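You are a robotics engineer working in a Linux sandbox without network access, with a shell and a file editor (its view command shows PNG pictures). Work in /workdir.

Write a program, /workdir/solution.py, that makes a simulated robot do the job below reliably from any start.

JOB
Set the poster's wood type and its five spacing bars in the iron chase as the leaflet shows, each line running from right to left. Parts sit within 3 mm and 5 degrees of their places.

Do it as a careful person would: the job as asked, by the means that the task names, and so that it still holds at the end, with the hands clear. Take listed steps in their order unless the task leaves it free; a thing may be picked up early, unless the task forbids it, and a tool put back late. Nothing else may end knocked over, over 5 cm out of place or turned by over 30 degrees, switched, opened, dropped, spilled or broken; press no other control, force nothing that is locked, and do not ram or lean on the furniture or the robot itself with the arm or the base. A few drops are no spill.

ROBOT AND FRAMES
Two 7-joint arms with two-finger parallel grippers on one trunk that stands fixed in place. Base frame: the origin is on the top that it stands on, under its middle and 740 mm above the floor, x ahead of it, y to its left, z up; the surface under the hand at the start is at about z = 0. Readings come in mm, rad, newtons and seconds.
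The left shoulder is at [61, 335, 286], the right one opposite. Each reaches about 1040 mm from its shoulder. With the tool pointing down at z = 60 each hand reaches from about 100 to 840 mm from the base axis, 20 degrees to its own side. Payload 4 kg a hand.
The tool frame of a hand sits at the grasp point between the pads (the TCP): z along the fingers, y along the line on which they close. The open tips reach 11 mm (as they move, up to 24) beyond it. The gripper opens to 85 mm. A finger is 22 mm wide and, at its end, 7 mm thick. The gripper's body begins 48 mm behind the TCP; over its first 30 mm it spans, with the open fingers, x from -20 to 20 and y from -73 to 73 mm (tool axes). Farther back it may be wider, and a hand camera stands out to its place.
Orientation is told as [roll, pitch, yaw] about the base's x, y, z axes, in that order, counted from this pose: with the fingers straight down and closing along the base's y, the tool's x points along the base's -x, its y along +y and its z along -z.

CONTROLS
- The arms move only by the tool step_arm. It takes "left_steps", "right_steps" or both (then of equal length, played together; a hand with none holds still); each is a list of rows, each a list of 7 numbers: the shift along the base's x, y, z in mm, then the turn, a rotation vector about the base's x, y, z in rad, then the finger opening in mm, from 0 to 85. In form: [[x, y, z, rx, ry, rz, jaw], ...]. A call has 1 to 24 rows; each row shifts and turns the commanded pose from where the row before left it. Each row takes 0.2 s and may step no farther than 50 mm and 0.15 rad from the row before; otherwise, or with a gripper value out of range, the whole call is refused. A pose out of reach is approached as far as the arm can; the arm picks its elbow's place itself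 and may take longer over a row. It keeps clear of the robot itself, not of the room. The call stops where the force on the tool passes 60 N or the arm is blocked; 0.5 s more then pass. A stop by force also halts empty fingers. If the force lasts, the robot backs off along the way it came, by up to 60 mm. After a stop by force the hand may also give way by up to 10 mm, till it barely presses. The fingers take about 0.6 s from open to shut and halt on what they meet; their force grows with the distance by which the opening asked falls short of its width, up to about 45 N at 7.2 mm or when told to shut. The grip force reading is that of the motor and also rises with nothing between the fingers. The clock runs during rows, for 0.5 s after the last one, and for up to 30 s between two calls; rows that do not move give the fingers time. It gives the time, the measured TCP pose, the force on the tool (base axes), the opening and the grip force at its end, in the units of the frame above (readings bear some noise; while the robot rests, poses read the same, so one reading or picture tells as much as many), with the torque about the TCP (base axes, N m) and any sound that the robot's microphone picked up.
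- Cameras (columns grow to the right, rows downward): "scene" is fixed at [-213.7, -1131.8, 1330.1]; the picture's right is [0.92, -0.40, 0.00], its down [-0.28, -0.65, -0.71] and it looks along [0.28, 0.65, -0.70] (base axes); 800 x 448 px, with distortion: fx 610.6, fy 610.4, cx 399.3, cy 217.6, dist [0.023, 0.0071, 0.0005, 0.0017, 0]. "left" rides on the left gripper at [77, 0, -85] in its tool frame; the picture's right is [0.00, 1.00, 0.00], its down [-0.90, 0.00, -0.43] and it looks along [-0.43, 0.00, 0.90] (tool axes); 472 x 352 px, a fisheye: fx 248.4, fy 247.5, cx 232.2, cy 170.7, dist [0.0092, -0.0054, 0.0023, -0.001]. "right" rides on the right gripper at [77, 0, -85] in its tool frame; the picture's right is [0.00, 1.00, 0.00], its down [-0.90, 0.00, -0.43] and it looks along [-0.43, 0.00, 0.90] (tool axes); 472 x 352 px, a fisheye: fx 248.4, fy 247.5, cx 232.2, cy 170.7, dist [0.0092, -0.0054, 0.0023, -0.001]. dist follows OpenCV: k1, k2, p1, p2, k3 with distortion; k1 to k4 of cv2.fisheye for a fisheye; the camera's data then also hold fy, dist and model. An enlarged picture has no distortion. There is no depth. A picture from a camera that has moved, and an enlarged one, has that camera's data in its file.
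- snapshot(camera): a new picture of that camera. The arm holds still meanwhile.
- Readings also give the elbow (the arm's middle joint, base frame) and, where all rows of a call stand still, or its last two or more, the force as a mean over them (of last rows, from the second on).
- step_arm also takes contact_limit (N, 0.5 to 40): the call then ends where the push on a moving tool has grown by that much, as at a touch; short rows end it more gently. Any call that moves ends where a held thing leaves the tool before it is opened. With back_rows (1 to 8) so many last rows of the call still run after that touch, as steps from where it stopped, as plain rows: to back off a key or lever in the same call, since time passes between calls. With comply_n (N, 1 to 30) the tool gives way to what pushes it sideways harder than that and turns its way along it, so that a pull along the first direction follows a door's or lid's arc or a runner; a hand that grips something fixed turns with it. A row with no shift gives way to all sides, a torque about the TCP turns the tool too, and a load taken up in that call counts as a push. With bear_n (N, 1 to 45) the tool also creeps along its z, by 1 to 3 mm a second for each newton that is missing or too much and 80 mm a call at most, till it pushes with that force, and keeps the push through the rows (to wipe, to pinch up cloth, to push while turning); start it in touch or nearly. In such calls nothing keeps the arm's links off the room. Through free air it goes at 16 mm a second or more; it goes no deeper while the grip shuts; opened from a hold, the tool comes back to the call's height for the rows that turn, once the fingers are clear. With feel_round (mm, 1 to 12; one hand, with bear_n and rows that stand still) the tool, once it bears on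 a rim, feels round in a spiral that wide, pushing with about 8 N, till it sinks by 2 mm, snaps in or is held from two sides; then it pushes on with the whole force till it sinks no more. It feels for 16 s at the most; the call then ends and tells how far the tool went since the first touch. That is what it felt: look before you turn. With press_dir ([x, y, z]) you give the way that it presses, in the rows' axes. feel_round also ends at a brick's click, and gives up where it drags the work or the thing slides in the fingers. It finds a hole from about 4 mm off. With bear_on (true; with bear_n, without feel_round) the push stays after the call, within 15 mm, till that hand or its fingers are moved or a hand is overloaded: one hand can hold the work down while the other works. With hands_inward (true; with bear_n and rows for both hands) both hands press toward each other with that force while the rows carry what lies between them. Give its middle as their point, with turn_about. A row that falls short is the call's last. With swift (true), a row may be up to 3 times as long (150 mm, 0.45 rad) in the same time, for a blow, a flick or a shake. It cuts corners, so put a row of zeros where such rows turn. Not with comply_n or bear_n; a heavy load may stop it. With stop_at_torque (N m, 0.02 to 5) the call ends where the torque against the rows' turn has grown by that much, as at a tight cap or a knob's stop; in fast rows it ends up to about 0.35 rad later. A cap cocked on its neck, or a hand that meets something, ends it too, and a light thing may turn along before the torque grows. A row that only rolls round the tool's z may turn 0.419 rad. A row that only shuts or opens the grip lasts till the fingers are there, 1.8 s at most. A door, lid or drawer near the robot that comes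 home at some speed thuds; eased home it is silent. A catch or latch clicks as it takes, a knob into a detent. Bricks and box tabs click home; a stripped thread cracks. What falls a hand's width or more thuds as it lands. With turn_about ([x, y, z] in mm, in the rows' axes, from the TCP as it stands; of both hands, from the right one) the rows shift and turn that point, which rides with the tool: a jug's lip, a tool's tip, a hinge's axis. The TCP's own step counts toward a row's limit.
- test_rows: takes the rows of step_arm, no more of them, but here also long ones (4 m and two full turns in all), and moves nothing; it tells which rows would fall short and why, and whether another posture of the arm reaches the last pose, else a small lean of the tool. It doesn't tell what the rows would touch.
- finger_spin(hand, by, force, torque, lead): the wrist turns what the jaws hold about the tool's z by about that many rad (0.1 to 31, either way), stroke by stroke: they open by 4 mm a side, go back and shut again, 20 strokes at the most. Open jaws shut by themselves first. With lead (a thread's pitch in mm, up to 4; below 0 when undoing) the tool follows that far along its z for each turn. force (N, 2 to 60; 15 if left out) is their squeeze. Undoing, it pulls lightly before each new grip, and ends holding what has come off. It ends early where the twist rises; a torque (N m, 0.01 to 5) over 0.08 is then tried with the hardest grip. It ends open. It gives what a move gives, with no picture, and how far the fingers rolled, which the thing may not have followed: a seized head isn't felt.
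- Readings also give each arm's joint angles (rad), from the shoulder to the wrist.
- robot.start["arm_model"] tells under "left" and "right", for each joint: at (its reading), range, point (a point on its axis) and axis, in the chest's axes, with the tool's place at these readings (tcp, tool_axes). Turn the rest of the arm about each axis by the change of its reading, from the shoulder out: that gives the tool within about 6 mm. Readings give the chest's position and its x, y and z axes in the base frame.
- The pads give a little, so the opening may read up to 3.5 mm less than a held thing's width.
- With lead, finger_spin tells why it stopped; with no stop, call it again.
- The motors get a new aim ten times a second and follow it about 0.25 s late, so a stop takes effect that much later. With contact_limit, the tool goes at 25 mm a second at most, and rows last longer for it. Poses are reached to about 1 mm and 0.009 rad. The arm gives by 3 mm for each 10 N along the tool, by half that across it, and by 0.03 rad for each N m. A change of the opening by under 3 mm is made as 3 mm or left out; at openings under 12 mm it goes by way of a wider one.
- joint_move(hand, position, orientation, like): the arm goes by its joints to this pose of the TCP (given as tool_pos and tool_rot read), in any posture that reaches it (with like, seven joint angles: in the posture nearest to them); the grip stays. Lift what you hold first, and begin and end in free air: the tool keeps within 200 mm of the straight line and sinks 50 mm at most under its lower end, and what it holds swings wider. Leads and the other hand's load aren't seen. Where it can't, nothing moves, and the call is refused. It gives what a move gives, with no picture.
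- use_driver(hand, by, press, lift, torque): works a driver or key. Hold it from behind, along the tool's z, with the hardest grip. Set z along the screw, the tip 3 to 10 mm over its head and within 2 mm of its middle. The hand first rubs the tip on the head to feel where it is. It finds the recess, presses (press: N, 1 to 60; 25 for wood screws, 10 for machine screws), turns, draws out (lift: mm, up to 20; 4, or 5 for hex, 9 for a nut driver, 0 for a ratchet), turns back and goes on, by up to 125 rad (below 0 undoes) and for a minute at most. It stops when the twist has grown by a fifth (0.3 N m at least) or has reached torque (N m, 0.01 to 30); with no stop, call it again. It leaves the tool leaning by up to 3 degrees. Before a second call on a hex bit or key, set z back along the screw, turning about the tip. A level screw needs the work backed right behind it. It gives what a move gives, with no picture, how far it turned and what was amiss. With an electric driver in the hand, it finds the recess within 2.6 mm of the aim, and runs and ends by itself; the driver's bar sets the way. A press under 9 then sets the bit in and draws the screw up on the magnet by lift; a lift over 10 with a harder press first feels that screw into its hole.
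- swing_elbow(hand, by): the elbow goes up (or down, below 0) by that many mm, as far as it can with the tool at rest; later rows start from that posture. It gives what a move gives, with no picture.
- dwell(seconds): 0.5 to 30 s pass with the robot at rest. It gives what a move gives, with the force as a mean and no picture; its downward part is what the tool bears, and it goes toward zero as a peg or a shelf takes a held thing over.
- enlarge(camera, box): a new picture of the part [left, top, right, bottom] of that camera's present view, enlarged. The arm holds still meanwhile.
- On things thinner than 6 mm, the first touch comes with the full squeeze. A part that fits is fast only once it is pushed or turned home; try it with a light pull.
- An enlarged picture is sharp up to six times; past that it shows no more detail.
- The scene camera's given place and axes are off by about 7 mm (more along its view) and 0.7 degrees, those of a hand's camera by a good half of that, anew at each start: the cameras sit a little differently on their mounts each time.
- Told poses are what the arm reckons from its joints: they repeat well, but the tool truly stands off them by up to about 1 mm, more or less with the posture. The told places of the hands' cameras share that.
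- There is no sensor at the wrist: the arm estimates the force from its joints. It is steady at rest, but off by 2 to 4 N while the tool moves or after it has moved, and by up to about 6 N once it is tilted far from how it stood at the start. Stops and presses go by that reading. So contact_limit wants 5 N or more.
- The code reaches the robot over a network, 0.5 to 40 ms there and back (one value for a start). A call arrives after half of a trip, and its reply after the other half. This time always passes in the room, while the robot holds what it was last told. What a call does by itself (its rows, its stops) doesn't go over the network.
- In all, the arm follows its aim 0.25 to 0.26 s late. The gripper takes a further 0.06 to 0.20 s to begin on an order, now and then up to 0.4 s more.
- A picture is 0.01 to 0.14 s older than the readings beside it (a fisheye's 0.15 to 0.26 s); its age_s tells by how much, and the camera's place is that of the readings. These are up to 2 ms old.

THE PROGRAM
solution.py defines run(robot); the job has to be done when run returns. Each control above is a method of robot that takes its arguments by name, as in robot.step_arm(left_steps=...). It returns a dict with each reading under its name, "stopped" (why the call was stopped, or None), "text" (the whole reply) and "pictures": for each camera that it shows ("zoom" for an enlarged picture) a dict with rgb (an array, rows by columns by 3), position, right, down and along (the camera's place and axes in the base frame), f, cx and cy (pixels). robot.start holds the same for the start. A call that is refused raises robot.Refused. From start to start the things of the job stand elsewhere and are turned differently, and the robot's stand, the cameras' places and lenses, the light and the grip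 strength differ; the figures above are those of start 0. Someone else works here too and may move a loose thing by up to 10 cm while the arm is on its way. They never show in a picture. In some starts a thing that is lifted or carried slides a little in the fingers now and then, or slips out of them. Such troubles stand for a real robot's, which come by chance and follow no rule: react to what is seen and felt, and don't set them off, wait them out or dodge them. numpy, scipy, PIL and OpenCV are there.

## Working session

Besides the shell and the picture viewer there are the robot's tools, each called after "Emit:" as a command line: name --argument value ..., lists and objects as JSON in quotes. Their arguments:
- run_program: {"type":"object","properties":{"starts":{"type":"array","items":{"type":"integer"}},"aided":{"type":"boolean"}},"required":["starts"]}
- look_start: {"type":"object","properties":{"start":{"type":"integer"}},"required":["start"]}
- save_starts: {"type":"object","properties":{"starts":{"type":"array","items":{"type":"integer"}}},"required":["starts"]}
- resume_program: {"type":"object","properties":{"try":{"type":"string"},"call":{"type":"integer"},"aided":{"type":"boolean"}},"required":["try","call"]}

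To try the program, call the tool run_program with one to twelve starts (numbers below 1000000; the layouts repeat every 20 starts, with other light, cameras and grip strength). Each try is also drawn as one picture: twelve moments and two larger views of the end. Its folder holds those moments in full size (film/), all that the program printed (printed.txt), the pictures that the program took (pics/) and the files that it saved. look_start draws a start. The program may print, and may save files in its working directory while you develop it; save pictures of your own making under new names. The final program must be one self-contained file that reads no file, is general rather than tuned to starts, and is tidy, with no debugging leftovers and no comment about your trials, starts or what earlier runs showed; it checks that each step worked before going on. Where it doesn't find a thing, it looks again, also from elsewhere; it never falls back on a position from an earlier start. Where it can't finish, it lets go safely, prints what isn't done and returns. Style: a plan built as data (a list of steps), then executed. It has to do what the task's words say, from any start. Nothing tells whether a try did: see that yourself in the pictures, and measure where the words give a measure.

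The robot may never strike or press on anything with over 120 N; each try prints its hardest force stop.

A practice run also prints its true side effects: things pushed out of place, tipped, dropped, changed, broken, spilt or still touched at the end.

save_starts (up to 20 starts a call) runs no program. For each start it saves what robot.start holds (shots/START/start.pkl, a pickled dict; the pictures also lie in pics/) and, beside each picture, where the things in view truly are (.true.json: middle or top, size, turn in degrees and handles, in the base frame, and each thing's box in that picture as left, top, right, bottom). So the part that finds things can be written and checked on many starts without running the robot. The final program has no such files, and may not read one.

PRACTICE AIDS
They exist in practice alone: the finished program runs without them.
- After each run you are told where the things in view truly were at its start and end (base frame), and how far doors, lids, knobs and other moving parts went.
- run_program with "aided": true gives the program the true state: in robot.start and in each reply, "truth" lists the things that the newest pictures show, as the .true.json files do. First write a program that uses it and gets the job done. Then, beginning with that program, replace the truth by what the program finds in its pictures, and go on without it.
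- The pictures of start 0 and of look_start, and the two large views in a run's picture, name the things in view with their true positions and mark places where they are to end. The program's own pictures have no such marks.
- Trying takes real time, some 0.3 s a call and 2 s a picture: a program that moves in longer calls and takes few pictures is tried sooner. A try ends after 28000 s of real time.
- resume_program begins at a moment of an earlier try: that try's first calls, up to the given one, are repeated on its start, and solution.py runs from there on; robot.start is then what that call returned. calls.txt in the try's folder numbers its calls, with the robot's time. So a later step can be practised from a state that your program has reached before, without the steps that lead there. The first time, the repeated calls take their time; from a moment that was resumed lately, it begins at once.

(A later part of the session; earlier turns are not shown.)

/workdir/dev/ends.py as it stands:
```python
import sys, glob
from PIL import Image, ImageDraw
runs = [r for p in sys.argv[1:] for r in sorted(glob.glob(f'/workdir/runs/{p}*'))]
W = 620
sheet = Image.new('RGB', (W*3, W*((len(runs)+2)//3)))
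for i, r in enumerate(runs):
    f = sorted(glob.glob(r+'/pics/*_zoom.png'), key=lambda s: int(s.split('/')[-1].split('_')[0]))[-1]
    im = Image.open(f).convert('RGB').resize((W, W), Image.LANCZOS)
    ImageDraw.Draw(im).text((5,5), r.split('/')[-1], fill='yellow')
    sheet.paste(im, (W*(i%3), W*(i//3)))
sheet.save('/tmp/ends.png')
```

View /tmp/ends.png

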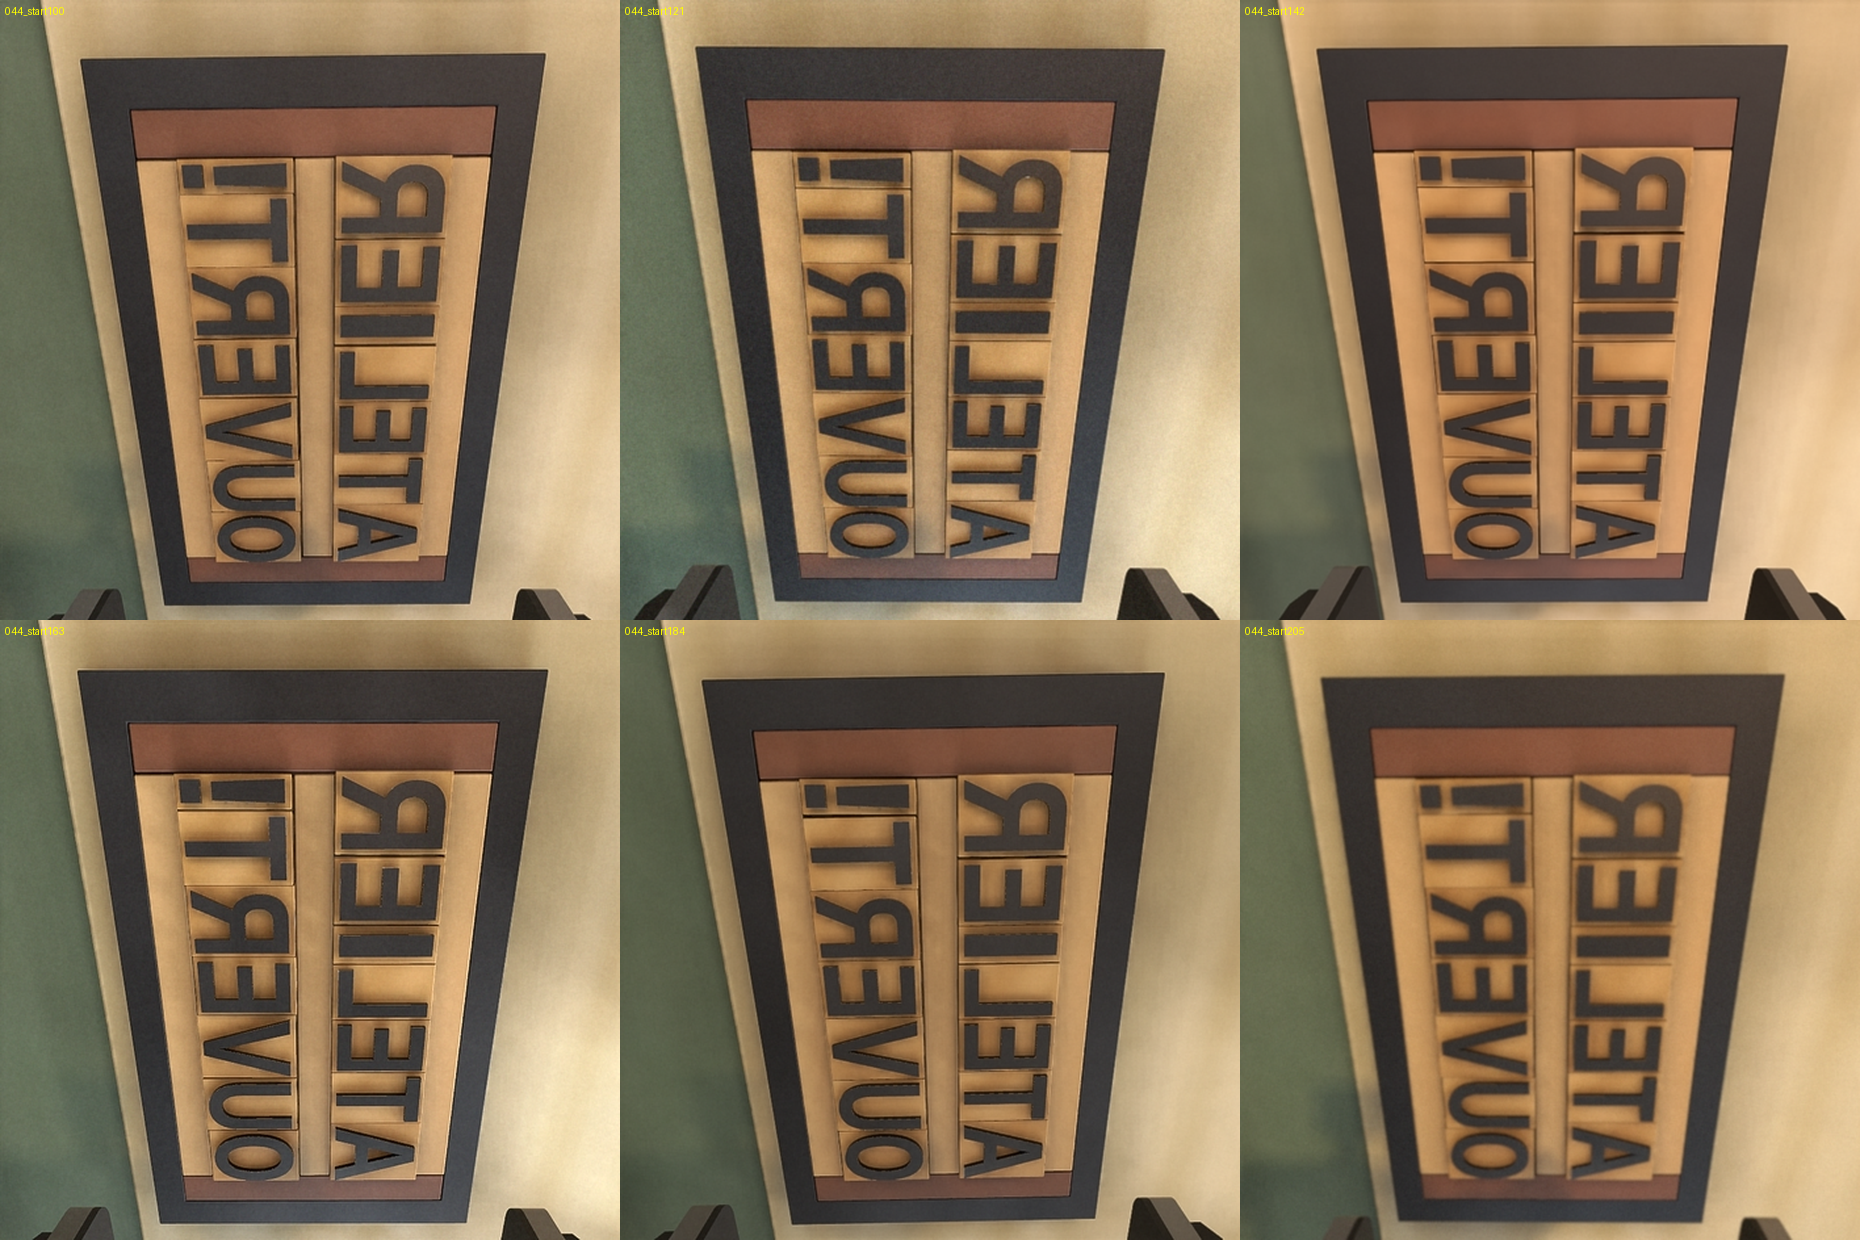

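Emit:
run_program --starts '[226,247,268,289,310,331,352,373]'

```text
start 226: the program ran to its end; ended at 1196 s after 770 calls; force stops 0; side effects: none; picture: runs/045_start226/film.png
truly, at the start (base frame, mm): iron type chase middle [260.0, 128.0, 23.0], turned -90.0 degrees; short spacing bar middle [285.0, 296.0, 20.0], turned -90.0 degrees; short spacing bar middle [285.0, -152.0, 20.0], turned -90.0 degrees; long spacing bar middle [385.0, 128.0, 20.0], turned -90.0 degrees; long spacing bar middle [433.0, 128.0, 20.0], turned -90.0 degrees; long spacing bar middle [180.0, -272.0, 20.0], turned -90.0 degrees; letter a block middle [250.0, -285.0, 24.0], turned -90.0 degrees; letter t block middle [327.0, 431.0, 24.0], turned -90.0 degrees; letter e block middle [327.0, 363.0, 24.0], turned -90.0 degrees; letter l block middle [250.0, -217.0, 24.0], turned -90.0 degrees; letter i block middle [404.0, -285.0, 24.0], turned -90.0 degrees; letter e block middle [250.0, 431.0, 24.0], turned -90.0 degrees; letter r block middle [250.0, 363.0, 24.0], turned -90.0 degrees; letter o block middle [327.0, -217.0, 24.0], turned -90.0 degrees; letter u block middle [404.0, 363.0, 24.0], turned -90.0 degrees; letter v block middle [250.0, -353.0, 24.0], turned -90.0 degrees
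truly, at the end (base frame, mm): iron type chase middle [260.0, 128.0, 23.0], turned -90.0 degrees; short spacing bar middle [260.0, 228.0, 25.0], turned -90.0 degrees; short spacing bar middle [260.0, 27.0, 25.0], turned -90.0 degrees; long spacing bar middle [322.0, 128.0, 25.0], turned -90.0 degrees; long spacing bar middle [199.0, 128.0, 25.0], turned -90.0 degrees; long spacing bar middle [261.0, 128.0, 25.0], turned -90.0 degrees; letter a block middle [291.0, 53.0, 29.0], turned -90.0 degrees; letter t block middle [291.0, 83.0, 29.0], turned -90.0 degrees; letter e block middle [291.0, 110.0, 29.0], turned -90.0 degrees; letter l block middle [291.0, 135.0, 29.0], turned -90.0 degrees; letter i block middle [291.0, 156.0, 29.0], turned -90.0 degrees; letter e block middle [230.0, 138.0, 29.0], turned -90.0 degrees; letter r block middle [229.0, 166.0, 29.0], turned -90.0 degrees; letter o block middle [230.0, 51.0, 29.0], turned -90.0 degrees; letter u block middle [229.0, 80.0, 29.0], turned -90.0 degrees; letter v block middle [229.0, 110.0, 29.0], turned -90.0 degrees
O at (77, -31): the O isn't where it was
All parts are set.

start 247: the program ran to its end; ended at 943 s after 625 calls; force stops 0; side effects: none; picture: runs/045_start247/film.png
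truly, at the start (base frame, mm): iron type chase middle [260.0, 128.0, 23.0], turned -90.0 degrees; short spacing bar middle [285.0, 296.0, 20.0], turned -90.0 degrees; short spacing bar middle [285.0, -152.0, 20.0], turned -90.0 degrees; long spacing bar middle [385.0, 128.0, 20.0], turned -90.0 degrees; long spacing bar middle [433.0, 128.0, 20.0], turned -90.0 degrees; long spacing bar middle [180.0, -272.0, 20.0], turned -90.0 degrees; letter a block middle [250.0, -285.0, 24.0], turned -90.0 degrees; letter t block middle [327.0, 431.0, 24.0], turned -90.0 degrees; letter e block middle [327.0, 363.0, 24.0], turned -90.0 degrees; letter l block middle [250.0, -217.0, 24.0], turned -90.0 degrees; letter i block middle [404.0, -285.0, 24.0], turned -90.0 degrees; letter e block middle [250.0, 431.0, 24.0], turned -90.0 degrees; letter r block middle [250.0, 363.0, 24.0], turned -90.0 degrees; letter o block middle [327.0, -217.0, 24.0], turned -90.0 degrees; letter u block middle [404.0, 363.0, 24.0], turned -90.0 degrees; letter v block middle [250.0, -353.0, 24.0], turned -90.0 degrees
truly, at the end (base frame, mm): iron type chase middle [260.0, 128.0, 23.0], turned -90.0 degrees; short spacing bar middle [260.0, 228.0, 25.0], turned -90.0 degrees; short spacing bar middle [260.0, 27.0, 25.0], turned -90.0 degrees; long spacing bar middle [322.0, 128.0, 25.0], turned -90.0 degrees; long spacing bar middle [198.0, 128.0, 25.0], turned -90.0 degrees; long spacing bar middle [261.0, 128.0, 25.0], turned -90.0 degrees; letter a block middle [291.0, 53.0, 29.0], turned -90.0 degrees; letter t block middle [291.0, 83.0, 29.0], turned -90.0 degrees; letter e block middle [291.0, 110.0, 29.0], turned -90.0 degrees; letter l block middle [291.0, 136.0, 29.0], turned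 -90.0 degrees; letter i block middle [291.0, 156.0, 29.0], turned -90.0 degrees; letter e block middle [230.0, 138.0, 29.0], turned -90.0 degrees; letter r block middle [230.0, 165.0, 29.0], turned -90.0 degrees; letter o block middle [230.0, 50.0, 29.0], turned -90.0 degrees; letter u block middle [229.0, 80.0, 29.0], turned -90.0 degrees; letter v block middle [230.0, 109.0, 29.0], turned -90.0 degrees
E at (18, 31): the fingers didn't close on the E as planned
All parts are set.

start 268: the program ran to its end; ended at 868 s after 598 calls; force stops 0; side effects: none; picture: runs/045_start268/film.png
truly, at the start (base frame, mm): iron type chase middle [260.0, 128.0, 23.0], turned -90.0 degrees; short spacing bar middle [285.0, 296.0, 20.0], turned -90.0 degrees; short spacing bar middle [285.0, -152.0, 20.0], turned -90.0 degrees; long spacing bar middle [385.0, 128.0, 20.0], turned -90.0 degrees; long spacing bar middle [433.0, 128.0, 20.0], turned -90.0 degrees; long spacing bar middle [180.0, -272.0, 20.0], turned -90.0 degrees; letter a block middle [250.0, -285.0, 24.0], turned -90.0 degrees; letter t block middle [327.0, 431.0, 24.0], turned -90.0 degrees; letter e block middle [327.0, 363.0, 24.0], turned -90.0 degrees; letter l block middle [250.0, -217.0, 24.0], turned -90.0 degrees; letter i block middle [404.0, -285.0, 24.0], turned -90.0 degrees; letter e block middle [250.0, 431.0, 24.0], turned -90.0 degrees; letter r block middle [250.0, 363.0, 24.0], turned -90.0 degrees; letter o block middle [327.0, -217.0, 24.0], turned -90.0 degrees; letter u block middle [404.0, 363.0, 24.0], turned -90.0 degrees; letter v block middle [250.0, -353.0, 24.0], turned -90.0 degrees
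truly, at the end (base frame, mm): iron type chase middle [260.0, 128.0, 23.0], turned -90.0 degrees; short spacing bar middle [260.0, 228.0, 25.0], turned -90.0 degrees; short spacing bar middle [260.0, 27.0, 25.0], turned -90.0 degrees; long spacing bar middle [322.0, 128.0, 25.0], turned -90.0 degrees; long spacing bar middle [199.0, 128.0, 25.0], turned -90.0 degrees; long spacing bar middle [261.0, 128.0, 25.0], turned -90.0 degrees; letter a block middle [291.0, 52.0, 29.0], turned -90.0 degrees; letter t block middle [291.0, 83.0, 29.0], turned -90.0 degrees; letter e block middle [291.0, 109.0, 29.0], turned -90.0 degrees; letter l block middle [291.0, 135.0, 29.0], turned -90.0 degrees; letter i block middle [291.0, 155.0, 29.0], turned -90.0 degrees; letter e block middle [230.0, 138.0, 29.0], turned -90.0 degrees; letter r block middle [230.0, 166.0, 29.0], turned -90.0 degrees; letter o block middle [230.0, 51.0, 29.0], turned -90.0 degrees; letter u block middle [230.0, 80.0, 29.0], turned -90.0 degrees; letter v block middle [230.0, 110.0, 29.0], turned -90.0 degrees
All parts are set.

start 289: the program ran to its end; ended at 884 s after 594 calls; force stops 0; side effects: none; picture: runs/045_start289/film.png
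truly, at the start (base frame, mm): iron type chase middle [260.0, 128.0, 23.0], turned -90.0 degrees; short spacing bar middle [285.0, 296.0, 20.0], turned -90.0 degrees; short spacing bar middle [285.0, -152.0, 20.0], turned -90.0 degrees; long spacing bar middle [385.0, 128.0, 20.0], turned -90.0 degrees; long spacing bar middle [433.0, 128.0, 20.0], turned -90.0 degrees; long spacing bar middle [180.0, -272.0, 20.0], turned -90.0 degrees; letter a block middle [250.0, -285.0, 24.0], turned -90.0 degrees; letter t block middle [327.0, 431.0, 24.0], turned -90.0 degrees; letter e block middle [327.0, 363.0, 24.0], turned -90.0 degrees; letter l block middle [250.0, -217.0, 24.0], turned -90.0 degrees; letter i block middle [404.0, -285.0, 24.0], turned -90.0 degrees; letter e block middle [250.0, 431.0, 24.0], turned -90.0 degrees; letter r block middle [250.0, 363.0, 24.0], turned -90.0 degrees; letter o block middle [327.0, -217.0, 24.0], turned -90.0 degrees; letter u block middle [404.0, 363.0, 24.0], turned -90.0 degrees; letter v block middle [250.0, -353.0, 24.0], turned -90.0 degrees
truly, at the end (base frame, mm): iron type chase middle [260.0, 128.0, 23.0], turned -90.0 degrees; short spacing bar middle [260.0, 228.0, 25.0], turned -90.0 degrees; short spacing bar middle [260.0, 27.0, 25.0], turned -90.0 degrees; long spacing bar middle [322.0, 128.0, 25.0], turned -90.0 degrees; long spacing bar middle [198.0, 127.0, 25.0], turned -90.0 degrees; long spacing bar middle [261.0, 128.0, 25.0], turned -90.0 degrees; letter a block middle [291.0, 52.0, 29.0], turned -90.0 degrees; letter t block middle [291.0, 83.0, 29.0], turned -90.0 degrees; letter e block middle [291.0, 109.0, 29.0], turned -90.0 degrees; letter l block middle [291.0, 135.0, 29.0], turned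 -90.0 degrees; letter i block middle [291.0, 156.0, 29.0], turned -90.0 degrees; letter e block middle [230.0, 138.0, 29.0], turned -90.0 degrees; letter r block middle [230.0, 166.0, 29.0], turned -90.0 degrees; letter o block middle [229.0, 51.0, 29.0], turned -90.0 degrees; letter u block middle [229.0, 80.0, 29.0], turned -90.0 degrees; letter v block middle [230.0, 110.0, 29.0], turned -90.0 degrees
All parts are set.

start 310: the program ran to its end; ended at 937 s after 626 calls; force stops 0; side effects: none; picture: runs/045_start310/film.png
truly, at the start (base frame, mm): iron type chase middle [260.0, 128.0, 23.0], turned -90.0 degrees; short spacing bar middle [285.0, 296.0, 20.0], turned -90.0 degrees; short spacing bar middle [285.0, -152.0, 20.0], turned -90.0 degrees; long spacing bar middle [385.0, 128.0, 20.0], turned -90.0 degrees; long spacing bar middle [433.0, 128.0, 20.0], turned -90.0 degrees; long spacing bar middle [180.0, -272.0, 20.0], turned -90.0 degrees; letter a block middle [250.0, -285.0, 24.0], turned -90.0 degrees; letter t block middle [327.0, 431.0, 24.0], turned -90.0 degrees; letter e block middle [327.0, 363.0, 24.0], turned -90.0 degrees; letter l block middle [250.0, -217.0, 24.0], turned -90.0 degrees; letter i block middle [404.0, -285.0, 24.0], turned -90.0 degrees; letter e block middle [250.0, 431.0, 24.0], turned -90.0 degrees; letter r block middle [250.0, 363.0, 24.0], turned -90.0 degrees; letter o block middle [327.0, -217.0, 24.0], turned -90.0 degrees; letter u block middle [404.0, 363.0, 24.0], turned -90.0 degrees; letter v block middle [250.0, -353.0, 24.0], turned -90.0 degrees
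truly, at the end (base frame, mm): iron type chase middle [260.0, 128.0, 23.0], turned -90.0 degrees; short spacing bar middle [260.0, 228.0, 25.0], turned -90.0 degrees; short spacing bar middle [260.0, 27.0, 25.0], turned -90.0 degrees; long spacing bar middle [322.0, 128.0, 25.0], turned -90.0 degrees; long spacing bar middle [199.0, 128.0, 25.0], turned -90.0 degrees; long spacing bar middle [261.0, 128.0, 25.0], turned -90.0 degrees; letter a block middle [291.0, 52.0, 29.0], turned -90.0 degrees; letter t block middle [291.0, 83.0, 29.0], turned -90.0 degrees; letter e block middle [291.0, 109.0, 29.0], turned -90.0 degrees; letter l block middle [291.0, 135.0, 29.0], turned -90.0 degrees; letter i block middle [291.0, 156.0, 29.0], turned -90.0 degrees; letter e block middle [230.0, 138.0, 29.0], turned -90.0 degrees; letter r block middle [230.0, 165.0, 29.0], turned -90.0 degrees; letter o block middle [230.0, 51.0, 29.0], turned -90.0 degrees; letter u block middle [230.0, 80.0, 29.0], turned -90.0 degrees; letter v block middle [229.0, 109.0, 29.0], turned -90.0 degrees
long bar at (0, 61): the long bar slipped out of the fingers
All parts are set.

start 331: the program ran to its end; ended at 884 s after 607 calls; force stops 0; side effects: none; picture: runs/045_start331/film.png
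truly, at the start (base frame, mm): iron type chase middle [260.0, 128.0, 23.0], turned -90.0 degrees; short spacing bar middle [285.0, 296.0, 20.0], turned -90.0 degrees; short spacing bar middle [285.0, -152.0, 20.0], turned -90.0 degrees; long spacing bar middle [385.0, 128.0, 20.0], turned -90.0 degrees; long spacing bar middle [433.0, 128.0, 20.0], turned -90.0 degrees; long spacing bar middle [180.0, -272.0, 20.0], turned -90.0 degrees; letter a block middle [250.0, -285.0, 24.0], turned -90.0 degrees; letter t block middle [327.0, 431.0, 24.0], turned -90.0 degrees; letter e block middle [327.0, 363.0, 24.0], turned -90.0 degrees; letter l block middle [250.0, -217.0, 24.0], turned -90.0 degrees; letter i block middle [404.0, -285.0, 24.0], turned -90.0 degrees; letter e block middle [250.0, 431.0, 24.0], turned -90.0 degrees; letter r block middle [250.0, 363.0, 24.0], turned -90.0 degrees; letter o block middle [327.0, -217.0, 24.0], turned -90.0 degrees; letter u block middle [404.0, 363.0, 24.0], turned -90.0 degrees; letter v block middle [250.0, -353.0, 24.0], turned -90.0 degrees
truly, at the end (base frame, mm): iron type chase middle [260.0, 128.0, 23.0], turned -90.0 degrees; short spacing bar middle [260.0, 228.0, 25.0], turned -90.0 degrees; short spacing bar middle [260.0, 27.0, 25.0], turned -90.0 degrees; long spacing bar middle [322.0, 128.0, 25.0], turned -90.0 degrees; long spacing bar middle [199.0, 128.0, 25.0], turned -90.0 degrees; long spacing bar middle [261.0, 128.0, 25.0], turned -90.0 degrees; letter a block middle [291.0, 52.0, 29.0], turned -90.0 degrees; letter t block middle [291.0, 83.0, 29.0], turned -90.0 degrees; letter e block middle [291.0, 109.0, 29.0], turned -90.0 degrees; letter l block middle [291.0, 135.0, 29.0], turned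 -90.0 degrees; letter i block middle [291.0, 155.0, 29.0], turned -90.0 degrees; letter e block middle [230.0, 137.0, 29.0], turned -90.0 degrees; letter r block middle [230.0, 165.0, 29.0], turned -90.0 degrees; letter o block middle [229.0, 50.0, 29.0], turned -90.0 degrees; letter u block middle [230.0, 79.0, 29.0], turned -90.0 degrees; letter v block middle [229.0, 109.0, 29.0], turned -90.0 degrees
All parts are set.

start 352: the program ran to its end; ended at 947 s after 632 calls; force stops 0; side effects: none; picture: runs/045_start352/film.png
truly, at the start (base frame, mm): iron type chase middle [259.0, 131.0, 23.0], turned -90.0 degrees; short spacing bar middle [285.0, 299.0, 20.0], turned -90.0 degrees; short spacing bar middle [283.0, -149.0, 20.0], turned -90.0 degrees; long spacing bar middle [384.0, 130.0, 20.0], turned -90.0 degrees; long spacing bar middle [432.0, 130.0, 20.0], turned -90.0 degrees; long spacing bar middle [177.0, -269.0, 20.0], turned -90.0 degrees; letter a block middle [247.0, -282.0, 24.0], turned -90.0 degrees; letter t block middle [328.0, 434.0, 24.0], turned -90.0 degrees; letter e block middle [327.0, 366.0, 24.0], turned -90.0 degrees; letter l block middle [248.0, -214.0, 24.0], turned -90.0 degrees; letter i block middle [401.0, -283.0, 24.0], turned -90.0 degrees; letter e block middle [251.0, 434.0, 24.0], turned -90.0 degrees; letter r block middle [250.0, 366.0, 24.0], turned -90.0 degrees; letter o block middle [325.0, -214.0, 24.0], turned -90.0 degrees; letter u block middle [404.0, 365.0, 24.0], turned -90.0 degrees; letter v block middle [247.0, -350.0, 24.0], turned -90.0 degrees
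truly, at the end (base frame, mm): iron type chase middle [259.0, 131.0, 23.0], turned -90.0 degrees; short spacing bar middle [260.0, 231.0, 25.0], turned -90.0 degrees; short spacing bar middle [259.0, 30.0, 25.0], turned -90.0 degrees; long spacing bar middle [321.0, 130.0, 25.0], turned -90.0 degrees; long spacing bar middle [198.0, 131.0, 25.0], turned -90.0 degrees; long spacing bar middle [260.0, 131.0, 25.0], turned -90.0 degrees; letter a block middle [290.0, 55.0, 29.0], turned -90.0 degrees; letter t block middle [290.0, 86.0, 29.0], turned -90.0 degrees; letter e block middle [290.0, 112.0, 29.0], turned -90.0 degrees; letter l block middle [291.0, 138.0, 29.0], turned -90.0 degrees; letter i block middle [291.0, 159.0, 29.0], turned -90.0 degrees; letter e block middle [229.0, 141.0, 29.0], turned -90.0 degrees; letter r block middle [229.0, 169.0, 29.0], turned -90.0 degrees; letter o block middle [228.0, 54.0, 29.0], turned -90.0 degrees; letter u block middle [229.0, 83.0, 29.0], turned -90.0 degrees; letter v block middle [229.0, 113.0, 29.0], turned -90.0 degrees
short bar at (100, 0): the fingers didn't close on the short bar as planned
All parts are set.

start 373: the program ran to its end; ended at 1060 s after 677 calls; force stops 0; side effects: none; picture: runs/045_start373/film.png
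truly, at the start (base frame, mm): iron type chase middle [260.0, 128.0, 23.0], turned -90.0 degrees; short spacing bar middle [285.0, 296.0, 20.0], turned -90.0 degrees; short spacing bar middle [285.0, -152.0, 20.0], turned -90.0 degrees; long spacing bar middle [385.0, 128.0, 20.0], turned -90.0 degrees; long spacing bar middle [433.0, 128.0, 20.0], turned -90.0 degrees; long spacing bar middle [180.0, -272.0, 20.0], turned -90.0 degrees; letter a block middle [250.0, -285.0, 24.0], turned -90.0 degrees; letter t block middle [327.0, 431.0, 24.0], turned -90.0 degrees; letter e block middle [327.0, 363.0, 24.0], turned -90.0 degrees; letter l block middle [250.0, -217.0, 24.0], turned -90.0 degrees; letter i block middle [404.0, -285.0, 24.0], turned -90.0 degrees; letter e block middle [250.0, 431.0, 24.0], turned -90.0 degrees; letter r block middle [250.0, 363.0, 24.0], turned -90.0 degrees; letter o block middle [327.0, -217.0, 24.0], turned -90.0 degrees; letter u block middle [404.0, 363.0, 24.0], turned -90.0 degrees; letter v block middle [250.0, -353.0, 24.0], turned -90.0 degrees
truly, at the end (base frame, mm): iron type chase middle [260.0, 128.0, 23.0], turned -90.0 degrees; short spacing bar middle [260.0, 228.0, 25.0], turned -90.0 degrees; short spacing bar middle [260.0, 27.0, 25.0], turned -90.0 degrees; long spacing bar middle [261.0, 128.0, 25.0], turned -90.0 degrees; long spacing bar middle [322.0, 128.0, 25.0], turned -90.0 degrees; long spacing bar middle [198.0, 128.0, 25.0], turned -90.0 degrees; letter a block middle [291.0, 52.0, 29.0], turned -90.0 degrees; letter t block middle [291.0, 83.0, 29.0], turned -90.0 degrees; letter e block middle [291.0, 109.0, 29.0], turned -90.0 degrees; letter l block middle [291.0, 135.0, 29.0], turned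 -90.0 degrees; letter i block middle [291.0, 155.0, 29.0], turned -90.0 degrees; letter e block middle [230.0, 139.0, 29.0], turned -90.0 degrees; letter r block middle [229.0, 166.0, 29.0], turned -90.0 degrees; letter o block middle [229.0, 51.0, 29.0], turned -90.0 degrees; letter u block middle [229.0, 80.0, 29.0], turned -90.0 degrees; letter v block middle [230.0, 109.0, 29.0], turned -90.0 degrees
long bar at (0, 61): a finger met something beside the long bar
long bar at (0, 61): the chase isn't where it was
All parts are set.
```

```bash
cd /workdir; sed -i 's/W = 620/W = 560/' dev/ends.py && python3 dev/ends.py 045; md5sum solution.py runs/045_start373/solution.py runs/044_start100/solution.py
```

```text
a73c1be93e6fba4e4477ad694694fbec  solution.py
a73c1be93e6fba4e4477ad694694fbec  runs/045_start373/solution.py
a73c1be93e6fba4e4477ad694694fbec  runs/044_start100/solution.py
```

View /tmp/ends.png

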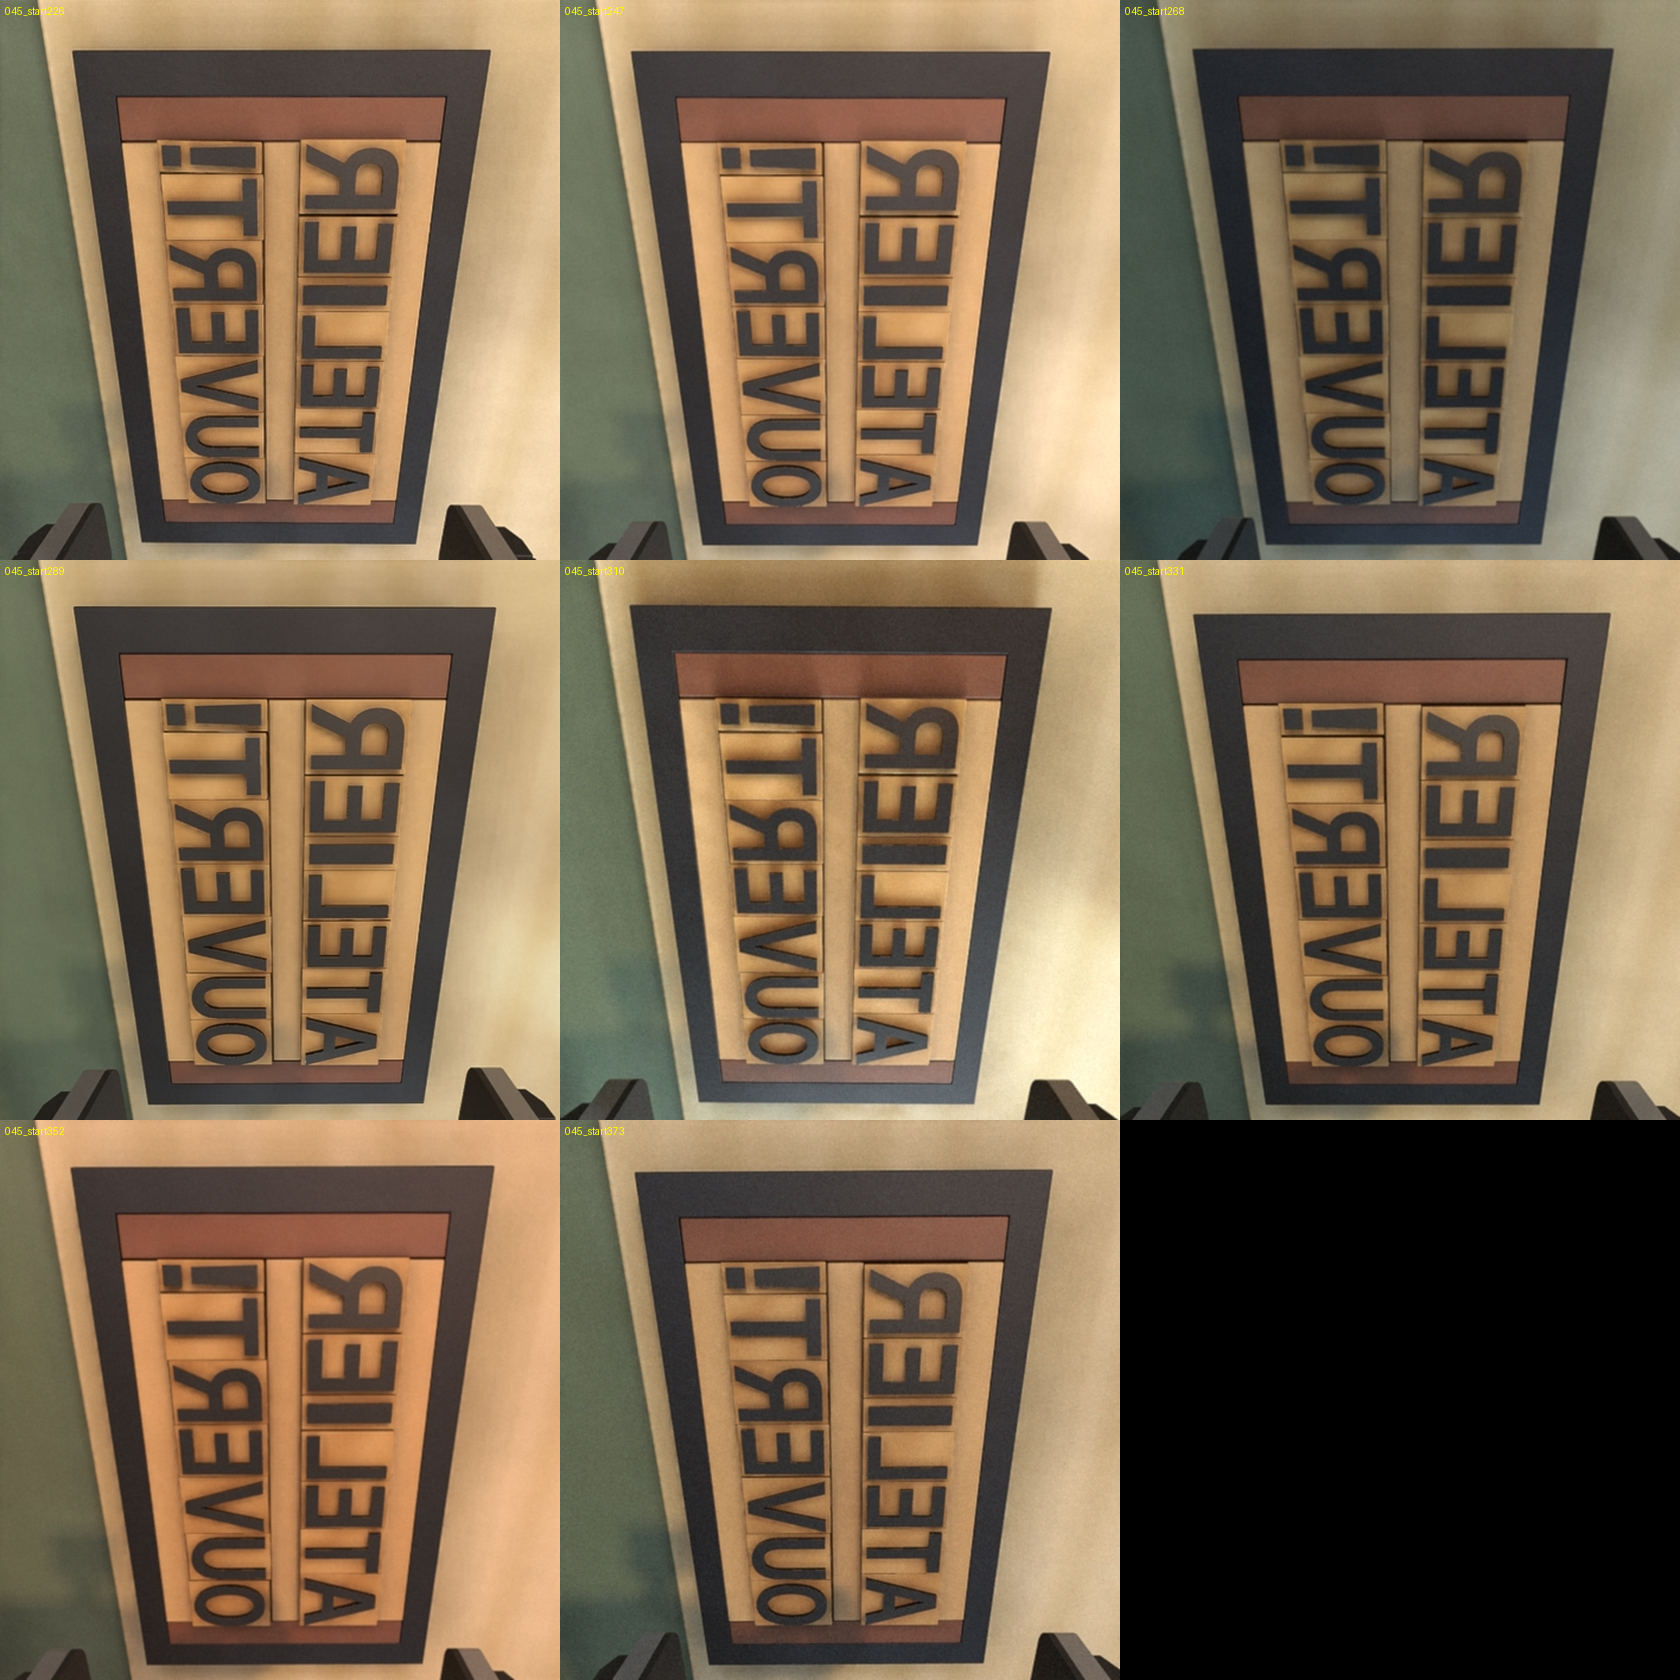

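```bash
cd /workdir && for r in 044_start100 044_start205 045_start373; do echo == $r; grep -n -i "stop\|touch\|contact" runs/$r/calls.txt | head -12 | cut -c1-220; done; head -5 runs/045_start373/calls.txt | cut -c1-200; cat runs/045_start373/printed.txt
```

```text
== 044_start100
== 044_start205
== 045_start373
1 4.0 s step_arm
2 7.3 s step_arm
3 8.9 s swing_elbow
4 12.8 s step_arm
5 14.8 s step_arm
long bar at (0, 61): a finger met something beside the long bar
long bar at (0, 61): the chase isn't where it was
All parts are set.
```

```bash
cd /workdir && sed -n 1,330p solution.py
```

```text
"""Set a poster's wood type and spacing bars in the iron chase, as the leaflet shows.

Lengths are in mm, angles in rad, poses are 4x4 matrices in the base frame. A part's own frame
lies in the middle of its foot: X to the reader's right, Y to the top of the poster, Z up.
"""
from collections import Counter
from contextlib import contextmanager, suppress
from dataclasses import dataclass
from functools import partial
from itertools import islice, product

import cv2
import numpy as np
from scipy.optimize import least_squares
from scipy.spatial.transform import Rotation

# ---------------------------------------------------------------- the parts

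TYPE_WIDTH = {"A": 33.7, "T": 26.7, "E": 25.7, "L": 24.7, "I": 15.7, "R": 28.7, "O": 29.7, "U": 27.7, "V": 30.7,
              "!": 11.7}
TYPE_LENGTH, TYPE_BODY, TYPE_HEIGHT = 45.0, 21.0, 24.0
BAR, GAP = 15.75, 0.5
SIZE = {"board": (900.0, 300.0, 12.0), "chase": (249.0, 171.0, 21.0),
        "short bar": (BAR, 138.7, 16.0), "long bar": (183.8, BAR, 16.0),
        **{kind: (width, TYPE_LENGTH, TYPE_BODY) for kind, width in TYPE_WIDTH.items()}}
CHASE_WELL, CHASE_FLOOR = (217.3, 139.7), 5.0
SYMMETRIC = ("chase", "short bar", "long bar", "I", "O")
PAD_WIDTH, FINGER = 22.0, 12.4  # a finger's width, and its thickness a little above its end


def arc(centre_y, half_x, half_y, start, end):
    """Points on a slightly squared ellipse, from one angle to another in degrees."""
    angles = np.radians(np.linspace(start, end, abs(end - start) // 15 + 1))
    x, y = (np.sign(v) * np.abs(v) ** 0.9 for v in (np.cos(angles), np.sin(angles)))
    return list(zip(half_x * x, centre_y + half_y * y))


# The mirrored faces of the type; the ink lies to the left of each outline.
GLYPHS = {
    "A": [[(14.8, -20), (3.6, 20), (-3.6, 20), (-14.8, -20), (-8.8, -20), (-5.9, -9.8), (5.9, -9.8), (8.8, -20)],
          [(-4.3, -3.4), (0, 13.3), (4.3, -3.4)]],
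    "T": [[(-2.85, -20), (2.85, -20), (2.85, 13.6), (11.5, 13.6), (11.5, 20), (-11.5, 20), (-11.5, 13.6),
           (-2.85, 13.6)]],
    "E": [[(11, -20), (11, 20), (-10, 20), (-10, 13.6), (5.3, 13.6), (5.3, 3.4), (-8.9, 3.4), (-8.9, -3),
           (5.3, -3), (5.3, -13.6), (-11, -13.6), (-11, -20)]],
    "L": [[(-10.5, -20), (10.5, -20), (10.5, 20), (4.7, 20), (4.7, -13.6), (-10.5, -13.6)]],
    "I": [[(4.5, -20), (4.5, 20), (-4.5, 20), (-4.5, -20)]],
    "R": [[(12.4, -20), (12.4, 20), (-1, 20), (-6.2, 18.9), (-8.5, 17.3), (-10.3, 14.2), (-11.2, 11), (-11.2, 7),
           (-10.5, 3), (-8.4, -1.1), (-5.5, -3.6), (-12.4, -20), (-6.4, -20), (-0.2, -4.9), (6.7, -4.9), (6.7, -20)],
          [(6.6, 1.7), (-1, 1.7), (-3.9, 2.7), (-5.3, 4.8), (-5.3, 10.3), (-4.2, 12.3), (-1.2, 13.6), (6.6, 13.6)]],
    "O": [arc(0, 13, 19.9, 0, 345), arc(0, 7.6, 13.7, 345, 0)],
    "U": [arc(-6, 11.85, 13.9, 180, 360) + [(11.85, 20), (6.3, 20)] + arc(-5, 6.3, 8.6, 360, 180)
          + [(-6.3, 20), (-11.85, 20)]],
    "V": [[(-2.9, -20), (2.9, -20), (13.4, 20), (7.5, 20), (0, -12.5), (-7.5, 20), (-13.4, 20)]],
    "!": [[(3.9, -20), (3.9, -12.3), (-3.9, -12.3), (-3.9, -20)], [(3.2, -8.1), (4, 20), (-4, 20), (-3.2, -8.1)]],
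}


def height_of(kind):
    return TYPE_HEIGHT if kind in GLYPHS else SIZE[kind][2]


def inked(kind, points):
    """Which of these XY points of a type block lie on its raised letter."""
    inside = np.zeros(points.shape[:-1], bool)
    x, y = points[..., 0], points[..., 1]
    for outline in GLYPHS[kind]:
        for (x0, y0), (x1, y1) in zip(outline, outline[1:] + outline[:1]):
            if y0 != y1:
                inside ^= ((y0 > y) != (y1 > y)) & (x < x0 + (y - y0) * (x1 - x0) / (y1 - y0))
    return inside


# ---------------------------------------------------------------- poses


def pose_of(position=(0, 0, 0), turn=(0, 0, 0)):
    pose = np.eye(4)
    pose[:3, :3] = Rotation.from_rotvec(turn).as_matrix()
    pose[:3, 3] = position
    return pose


def level(x, y, z, yaw=0.0):
    return pose_of((x, y, z), (0, 0, yaw))


def carry(pose, points):
    return np.asarray(points, float) @ pose[:3, :3].T + pose[:3, 3]


def inverse(pose):
    return np.linalg.inv(pose)


def turn_of(pose):
    return Rotation.from_matrix(pose[:3, :3]).as_rotvec()


def yaw_of(pose):
    return float(np.arctan2(pose[1, 0] - pose[0, 1], pose[0, 0] + pose[1, 1]))


def tilt_of(pose):
    return float(np.arccos(np.clip(pose[2, 2], -1, 1)))


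def wrap(angle, period=2 * np.pi):
    return (angle + period / 2) % period - period / 2


def box_of(kind, pose):
    """A part's bounds as (pose, low corner, high corner)."""
    x, y, _ = SIZE[kind]
    return pose, np.array([-x / 2, -y / 2, 0]), np.array([x / 2, y / 2, height_of(kind)])


def corners_of(box):
    pose, low, high = box
    return carry(pose, [(x, y, z) for x in (low[0], high[0]) for y in (low[1], high[1]) for z in (low[2], high[2])])


def overlap(first, second, margin=0.0):
    """Whether two boxes come within about `margin` of each other (separating axes)."""
    a, b = first[0][:3, :3].T, second[0][:3, :3].T
    axes = np.vstack([a, b, np.cross(a[:, None], b[None]).reshape(-1, 3)])
    lengths = np.linalg.norm(axes, axis=1)
    axes = axes[lengths > 0.05] / lengths[lengths > 0.05, None]
    p, q = corners_of(first) @ axes.T, corners_of(second) @ axes.T
    return bool(np.all((p.min(0) < q.max(0) + margin) & (q.min(0) < p.max(0) + margin)))


def rim_boxes(pose):
    (x, y, z), (well_x, well_y) = SIZE["chase"], CHASE_WELL
    spans = [(-x, -y, -well_x, y), (well_x, -y, x, y), (-x, -y, x, -well_y), (-x, well_y, x, y)]
    return [(pose, np.array([x0 / 2, y0 / 2, 0]), np.array([x1 / 2, y1 / 2, z])) for x0, y0, x1, y1 in spans]


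def tip_reach(opening):
    """How far the finger tips reach beyond the TCP."""
    return float(np.interp(opening, (0, 16, 30, 45, 52, 65, 85), (24, 24.3, 23.7, 21.9, 20.6, 17.7, 11.3)))


def gripper_boxes(tool, opening):
    """Pads, knuckles, links and body of a gripper; `tool` has z up and the camera on its -x side."""
    half, tip = opening / 2, -tip_reach(opening)
    boxes = [(tool, np.array([-20, -75, 48]), np.array([20, 75, 78]))]
    for x, y0, y1, z in ((11, half, half + 7.2, tip), (11, half, half + FINGER, tip + 5),
                         (14, half, half + 17, tip + 24), (20, half - 2, 75, tip + 34)):
        boxes += [(tool, np.array([-x, y0, z]), np.array([x, y1, 48])),
                  (tool, np.array([-x, -y1, z]), np.array([x, -y0, 48]))]
    return boxes


def wrist_boxes(tool):
    """The wrist and the camera, which matter where the hand leans."""
    return [(tool, np.array([-40, -46, 78]), np.array([56, 46, 310])),
            (tool, np.array([-98, -20, 80]), np.array([-40, 20, 175]))]


# ---------------------------------------------------------------- pictures

INK, BRINK, IRON, WOOD, CREASE = range(5)     # sorts of edges; a brink is ink against whatever lies behind the block


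class View:
    """A picture with the pose of its camera and the boxes of the gripper that stands in it."""

    def __init__(self, picture, pose, gripper=()):
        self.rgb = cv2.GaussianBlur(picture["rgb"].astype(np.float32), (0, 0), 0.7)
        self.pose, self.gripper = pose, list(gripper)
        self.focal = np.array([picture["f"], picture.get("fy", picture["f"])], float)
        self.centre = np.array([picture["cx"], picture["cy"]], float)
        self.fisheye = np.array(picture["dist"], float) if picture.get("model") == "fisheye" else None

    @property
    def eye(self):
        return self.pose[:3, 3]

    def project(self, points):
        local = (points - self.eye) @ self.pose[:3, :3]
        if self.fisheye is None:
            return local[..., :2] / np.maximum(local[..., 2:], 1) * self.focal + self.centre
        off_axis = np.maximum(np.linalg.norm(local[..., :2], axis=-1, keepdims=True), 1e-9)
        angle = np.arctan2(off_axis, local[..., 2:])
        bent = angle * (1 + sum(k * angle ** (2 * i + 2) for i, k in enumerate(self.fisheye)))
        return local[..., :2] / off_axis * bent * self.focal + self.centre

    def sample(self, pixels):
        pixels = pixels.astype(np.float32)
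        return cv2.remap(self.rgb, pixels[..., 0], pixels[..., 1], cv2.INTER_LINEAR, borderMode=cv2.BORDER_REPLICATE)

    def shows(self, points, boxes=(), margin=0.8):
        """Which points lie in the picture with no box between them and the camera."""
        pixels = self.project(points)
        seen = np.all((pixels > 4) & (pixels < np.array(self.rgb.shape[1::-1]) - 5), axis=-1)
        if self.fisheye is not None:
            seen &= np.linalg.norm((pixels - self.centre) / self.focal, axis=-1) < 0.95
        for pose, low, high in self.gripper + list(boxes):
            eye = (self.eye - pose[:3, 3]) @ pose[:3, :3]
            ray = (points - self.eye) @ pose[:3, :3] + 1e-9
            a, b = (low - margin - eye) / ray, (high + margin - eye) / ray
            enter, leave = np.minimum(a, b).max(axis=-1), np.maximum(a, b).min(axis=-1)
            seen &= ~((enter < leave) & (enter < 0.985) & (leave > 0))
        return seen

    def pixel_size(self, point):
        return float(np.linalg.norm(point - self.eye) / self.focal[0])


def warmth(rgb):
    """Wood is warm in light and shade alike; ink and iron are not."""
    return (rgb[..., 0] - rgb[..., 2]) / (rgb[..., 0] + rgb[..., 2] + 16)


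def inkiness(rgb):
    """High on ink, be it dark or glossy grey; low on wood."""
    return -np.log(np.clip(rgb[..., 0] - rgb[..., 2], 10, 90) + 15) - np.log(rgb[..., 0] + 30)


def redness(rgb):
    red, green, blue = np.moveaxis(np.log(rgb + 10), -1, 0)
    return (red + blue) / 2 - green


def along(start, end, spacing, margin):
    length = np.linalg.norm(end - start)
    count = max(1, int((length - 2 * margin) / spacing))
    inset = min(margin / length, 0.4)
    share = inset + (1 - 2 * inset) * (np.arange(count) + 0.5) / count
    return start + share[:, None] * (end - start), np.tile((end - start) / length, (count, 1))


def model_edges(kind, eye):
    """Samples on the edges seen from `eye` (part frame): points, directions, outward normals, sorts."""
    found = []

    def add(points, directions, outward, sort):
        found.append((points, directions, np.tile(outward, (len(points), 1)), np.full(len(points), sort)))

    x, y, z = SIZE[kind]
    low, high = np.array([-x / 2, -y / 2, 0]), np.array([x / 2, y / 2, z])
    spacing = 1.6 if kind in GLYPHS else 3.0
    for axis in range(3):
        for sides in ((0, 0), (0, 1), (1, 0), (1, 1)):
            start, outward, facing = low.copy(), np.zeros(3), 0
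            for other, side in zip(((axis + 1) % 3, (axis + 2) % 3), sides):
                start[other], outward[other] = (high if side else low)[other], 2 * side - 1
                facing += int((eye[other] - start[other]) * outward[other] > 0)
            if facing:
                end = start.copy()
                end[axis] = high[axis]
                sort = CREASE if facing == 2 else IRON if kind == "chase" else WOOD
                add(*along(start, end, spacing if high[axis] - low[axis] > 50 else 1.6, 1.5), outward, sort)
    if kind == "chase":
        ring = np.array([(1, 1), (-1, 1), (-1, -1), (1, -1)]) * CHASE_WELL / 2
        for a, b in zip(ring, np.roll(ring, -1, axis=0)):
            add(*along(np.r_[a, z], np.r_[b, z], spacing, 3), np.r_[-(a + b), 0], CREASE)
    for outline in GLYPHS.get(kind, ()) if eye[2] > TYPE_HEIGHT + 5 else ():
        for a, b in zip(np.array(outline, float), np.roll(outline, -1, axis=0)):
            outward = np.array([b[1] - a[1], a[0] - b[0], 0]) / np.linalg.norm(b - a)
            wall_seen = outward[:2] @ (eye[:2] - a) > 0
            top = TYPE_BODY if wall_seen else TYPE_HEIGHT
            points, directions = along(np.r_[a, top], np.r_[b, top], 1.2, 0.8)
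            beside = points + 0.9 * outward
            other = TYPE_BODY + TYPE_HEIGHT - top
            through = beside + (eye - beside) * ((other - top) / (eye[2] - top))
            free = ~inked(kind, through) & ~inked(kind, beside)
            on_block = wall_seen | np.all(np.abs(through[:, :2]) < high[:2] + 0.3, axis=1)
            for chosen, sort in ((free & on_block, INK), (free & ~on_block, BRINK)):
                add(points[chosen], directions[chosen], outward, sort)
    return [np.concatenate(column) for column in zip(*found)]


def joint_edges(kind, eye, riders):
    """The edges of a part, and those of the (kind, pose) `riders` that lie in it."""
    found = [model_edges(kind, eye)]
    for rider, pose in riders:
        points, directions, outward, sorts = model_edges(rider, carry(inverse(pose), eye))
        keep = sorts <= BRINK if rider in GLYPHS else sorts == WOOD
        turn = pose[:3, :3].T
        found.append((carry(pose, points[keep]), directions[keep] @ turn, outward[keep] @ turn, sorts[keep]))
    return [np.concatenate(column) for column in zip(*found)]


@dataclass
class Match:
    """Edge samples of a part, each with the pixel where the picture shows that edge."""
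    view: View
    points: np.ndarray
    directions: np.ndarray
    normals: np.ndarray
    pixels: np.ndarray
    weights: np.ndarray
    sorts: np.ndarray

    def misses(self, pose):
        return np.sum((self.view.project(carry(pose, self.points)) - self.pixels) * self.normals, axis=1)


def match_edges(view, kind, pose, radius, boxes=(), creases=True, riders=()):
    """Search across each model edge, up to `radius` pixels, for the step in colour that belongs there."""
    points, directions, outward, sorts = joint_edges(kind, carry(inverse(pose), view.eye), riders)
    keep = view.shows(carry(pose, points), boxes) & (creases | (sorts != CREASE))
    if keep.sum() < 8:
        return None
    points, directions, outward, sorts = points[keep], directions[keep], outward[keep], sorts[keep]
    pixels = view.project(carry(pose, points))
    tangents = view.project(carry(pose, points + 0.1 * directions)) - pixels
    tangents /= np.linalg.norm(tangents, axis=1, keepdims=True) + 1e-12
    normals = tangents[:, ::-1] * (1, -1)
    outside = view.project(carry(pose, points + 0.1 * outward)) - pixels
    normals[np.sum(outside * normals, axis=1) < 0] *= -1

    pad, shifts = 5, (-1.5, 0, 1.5) if kind in GLYPHS or riders else (-3, -1.5, 0, 1.5, 3)
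    steps = np.arange(-int(2 * radius) - pad, int(2 * radius) + pad + 1) / 2
    lines = pixels[:, None] + steps[:, None] * normals[:, None]
    profile = sum(view.sample(lines + shift * tangents[:, None]) for shift in shifts) / len(shifts)
    slope = np.linalg.norm(profile[:, 2:] - profile[:, :-2], axis=2)[:, pad - 2:2 - pad]
    inner, outer = profile[:, :-2 * pad], profile[:, 2 * pad:]
    warmer = warmth(inner) - warmth(outer)
    brighter = np.log((inner.sum(2) + 30) / (outer.sum(2) + 30))
    sort = sorts[:, None]
    wooden = np.clip((warmth(inner) - 0.06) / 0.08, 0, 1)
    stands_out = np.maximum(warmer / 0.04, brighter / 0.2)
    if kind == "short bar":
        stands_out = np.maximum(stands_out, (redness(inner) - redness(outer)) / 0.06)
    gate = np.select([sort <= BRINK, sort == IRON, sort == WOOD],
                     [(inkiness(inner) - inkiness(outer)) / 0.6, -brighter / 0.4,
                      wooden * np.clip(0.3 + stands_out, 0, 1)],
```

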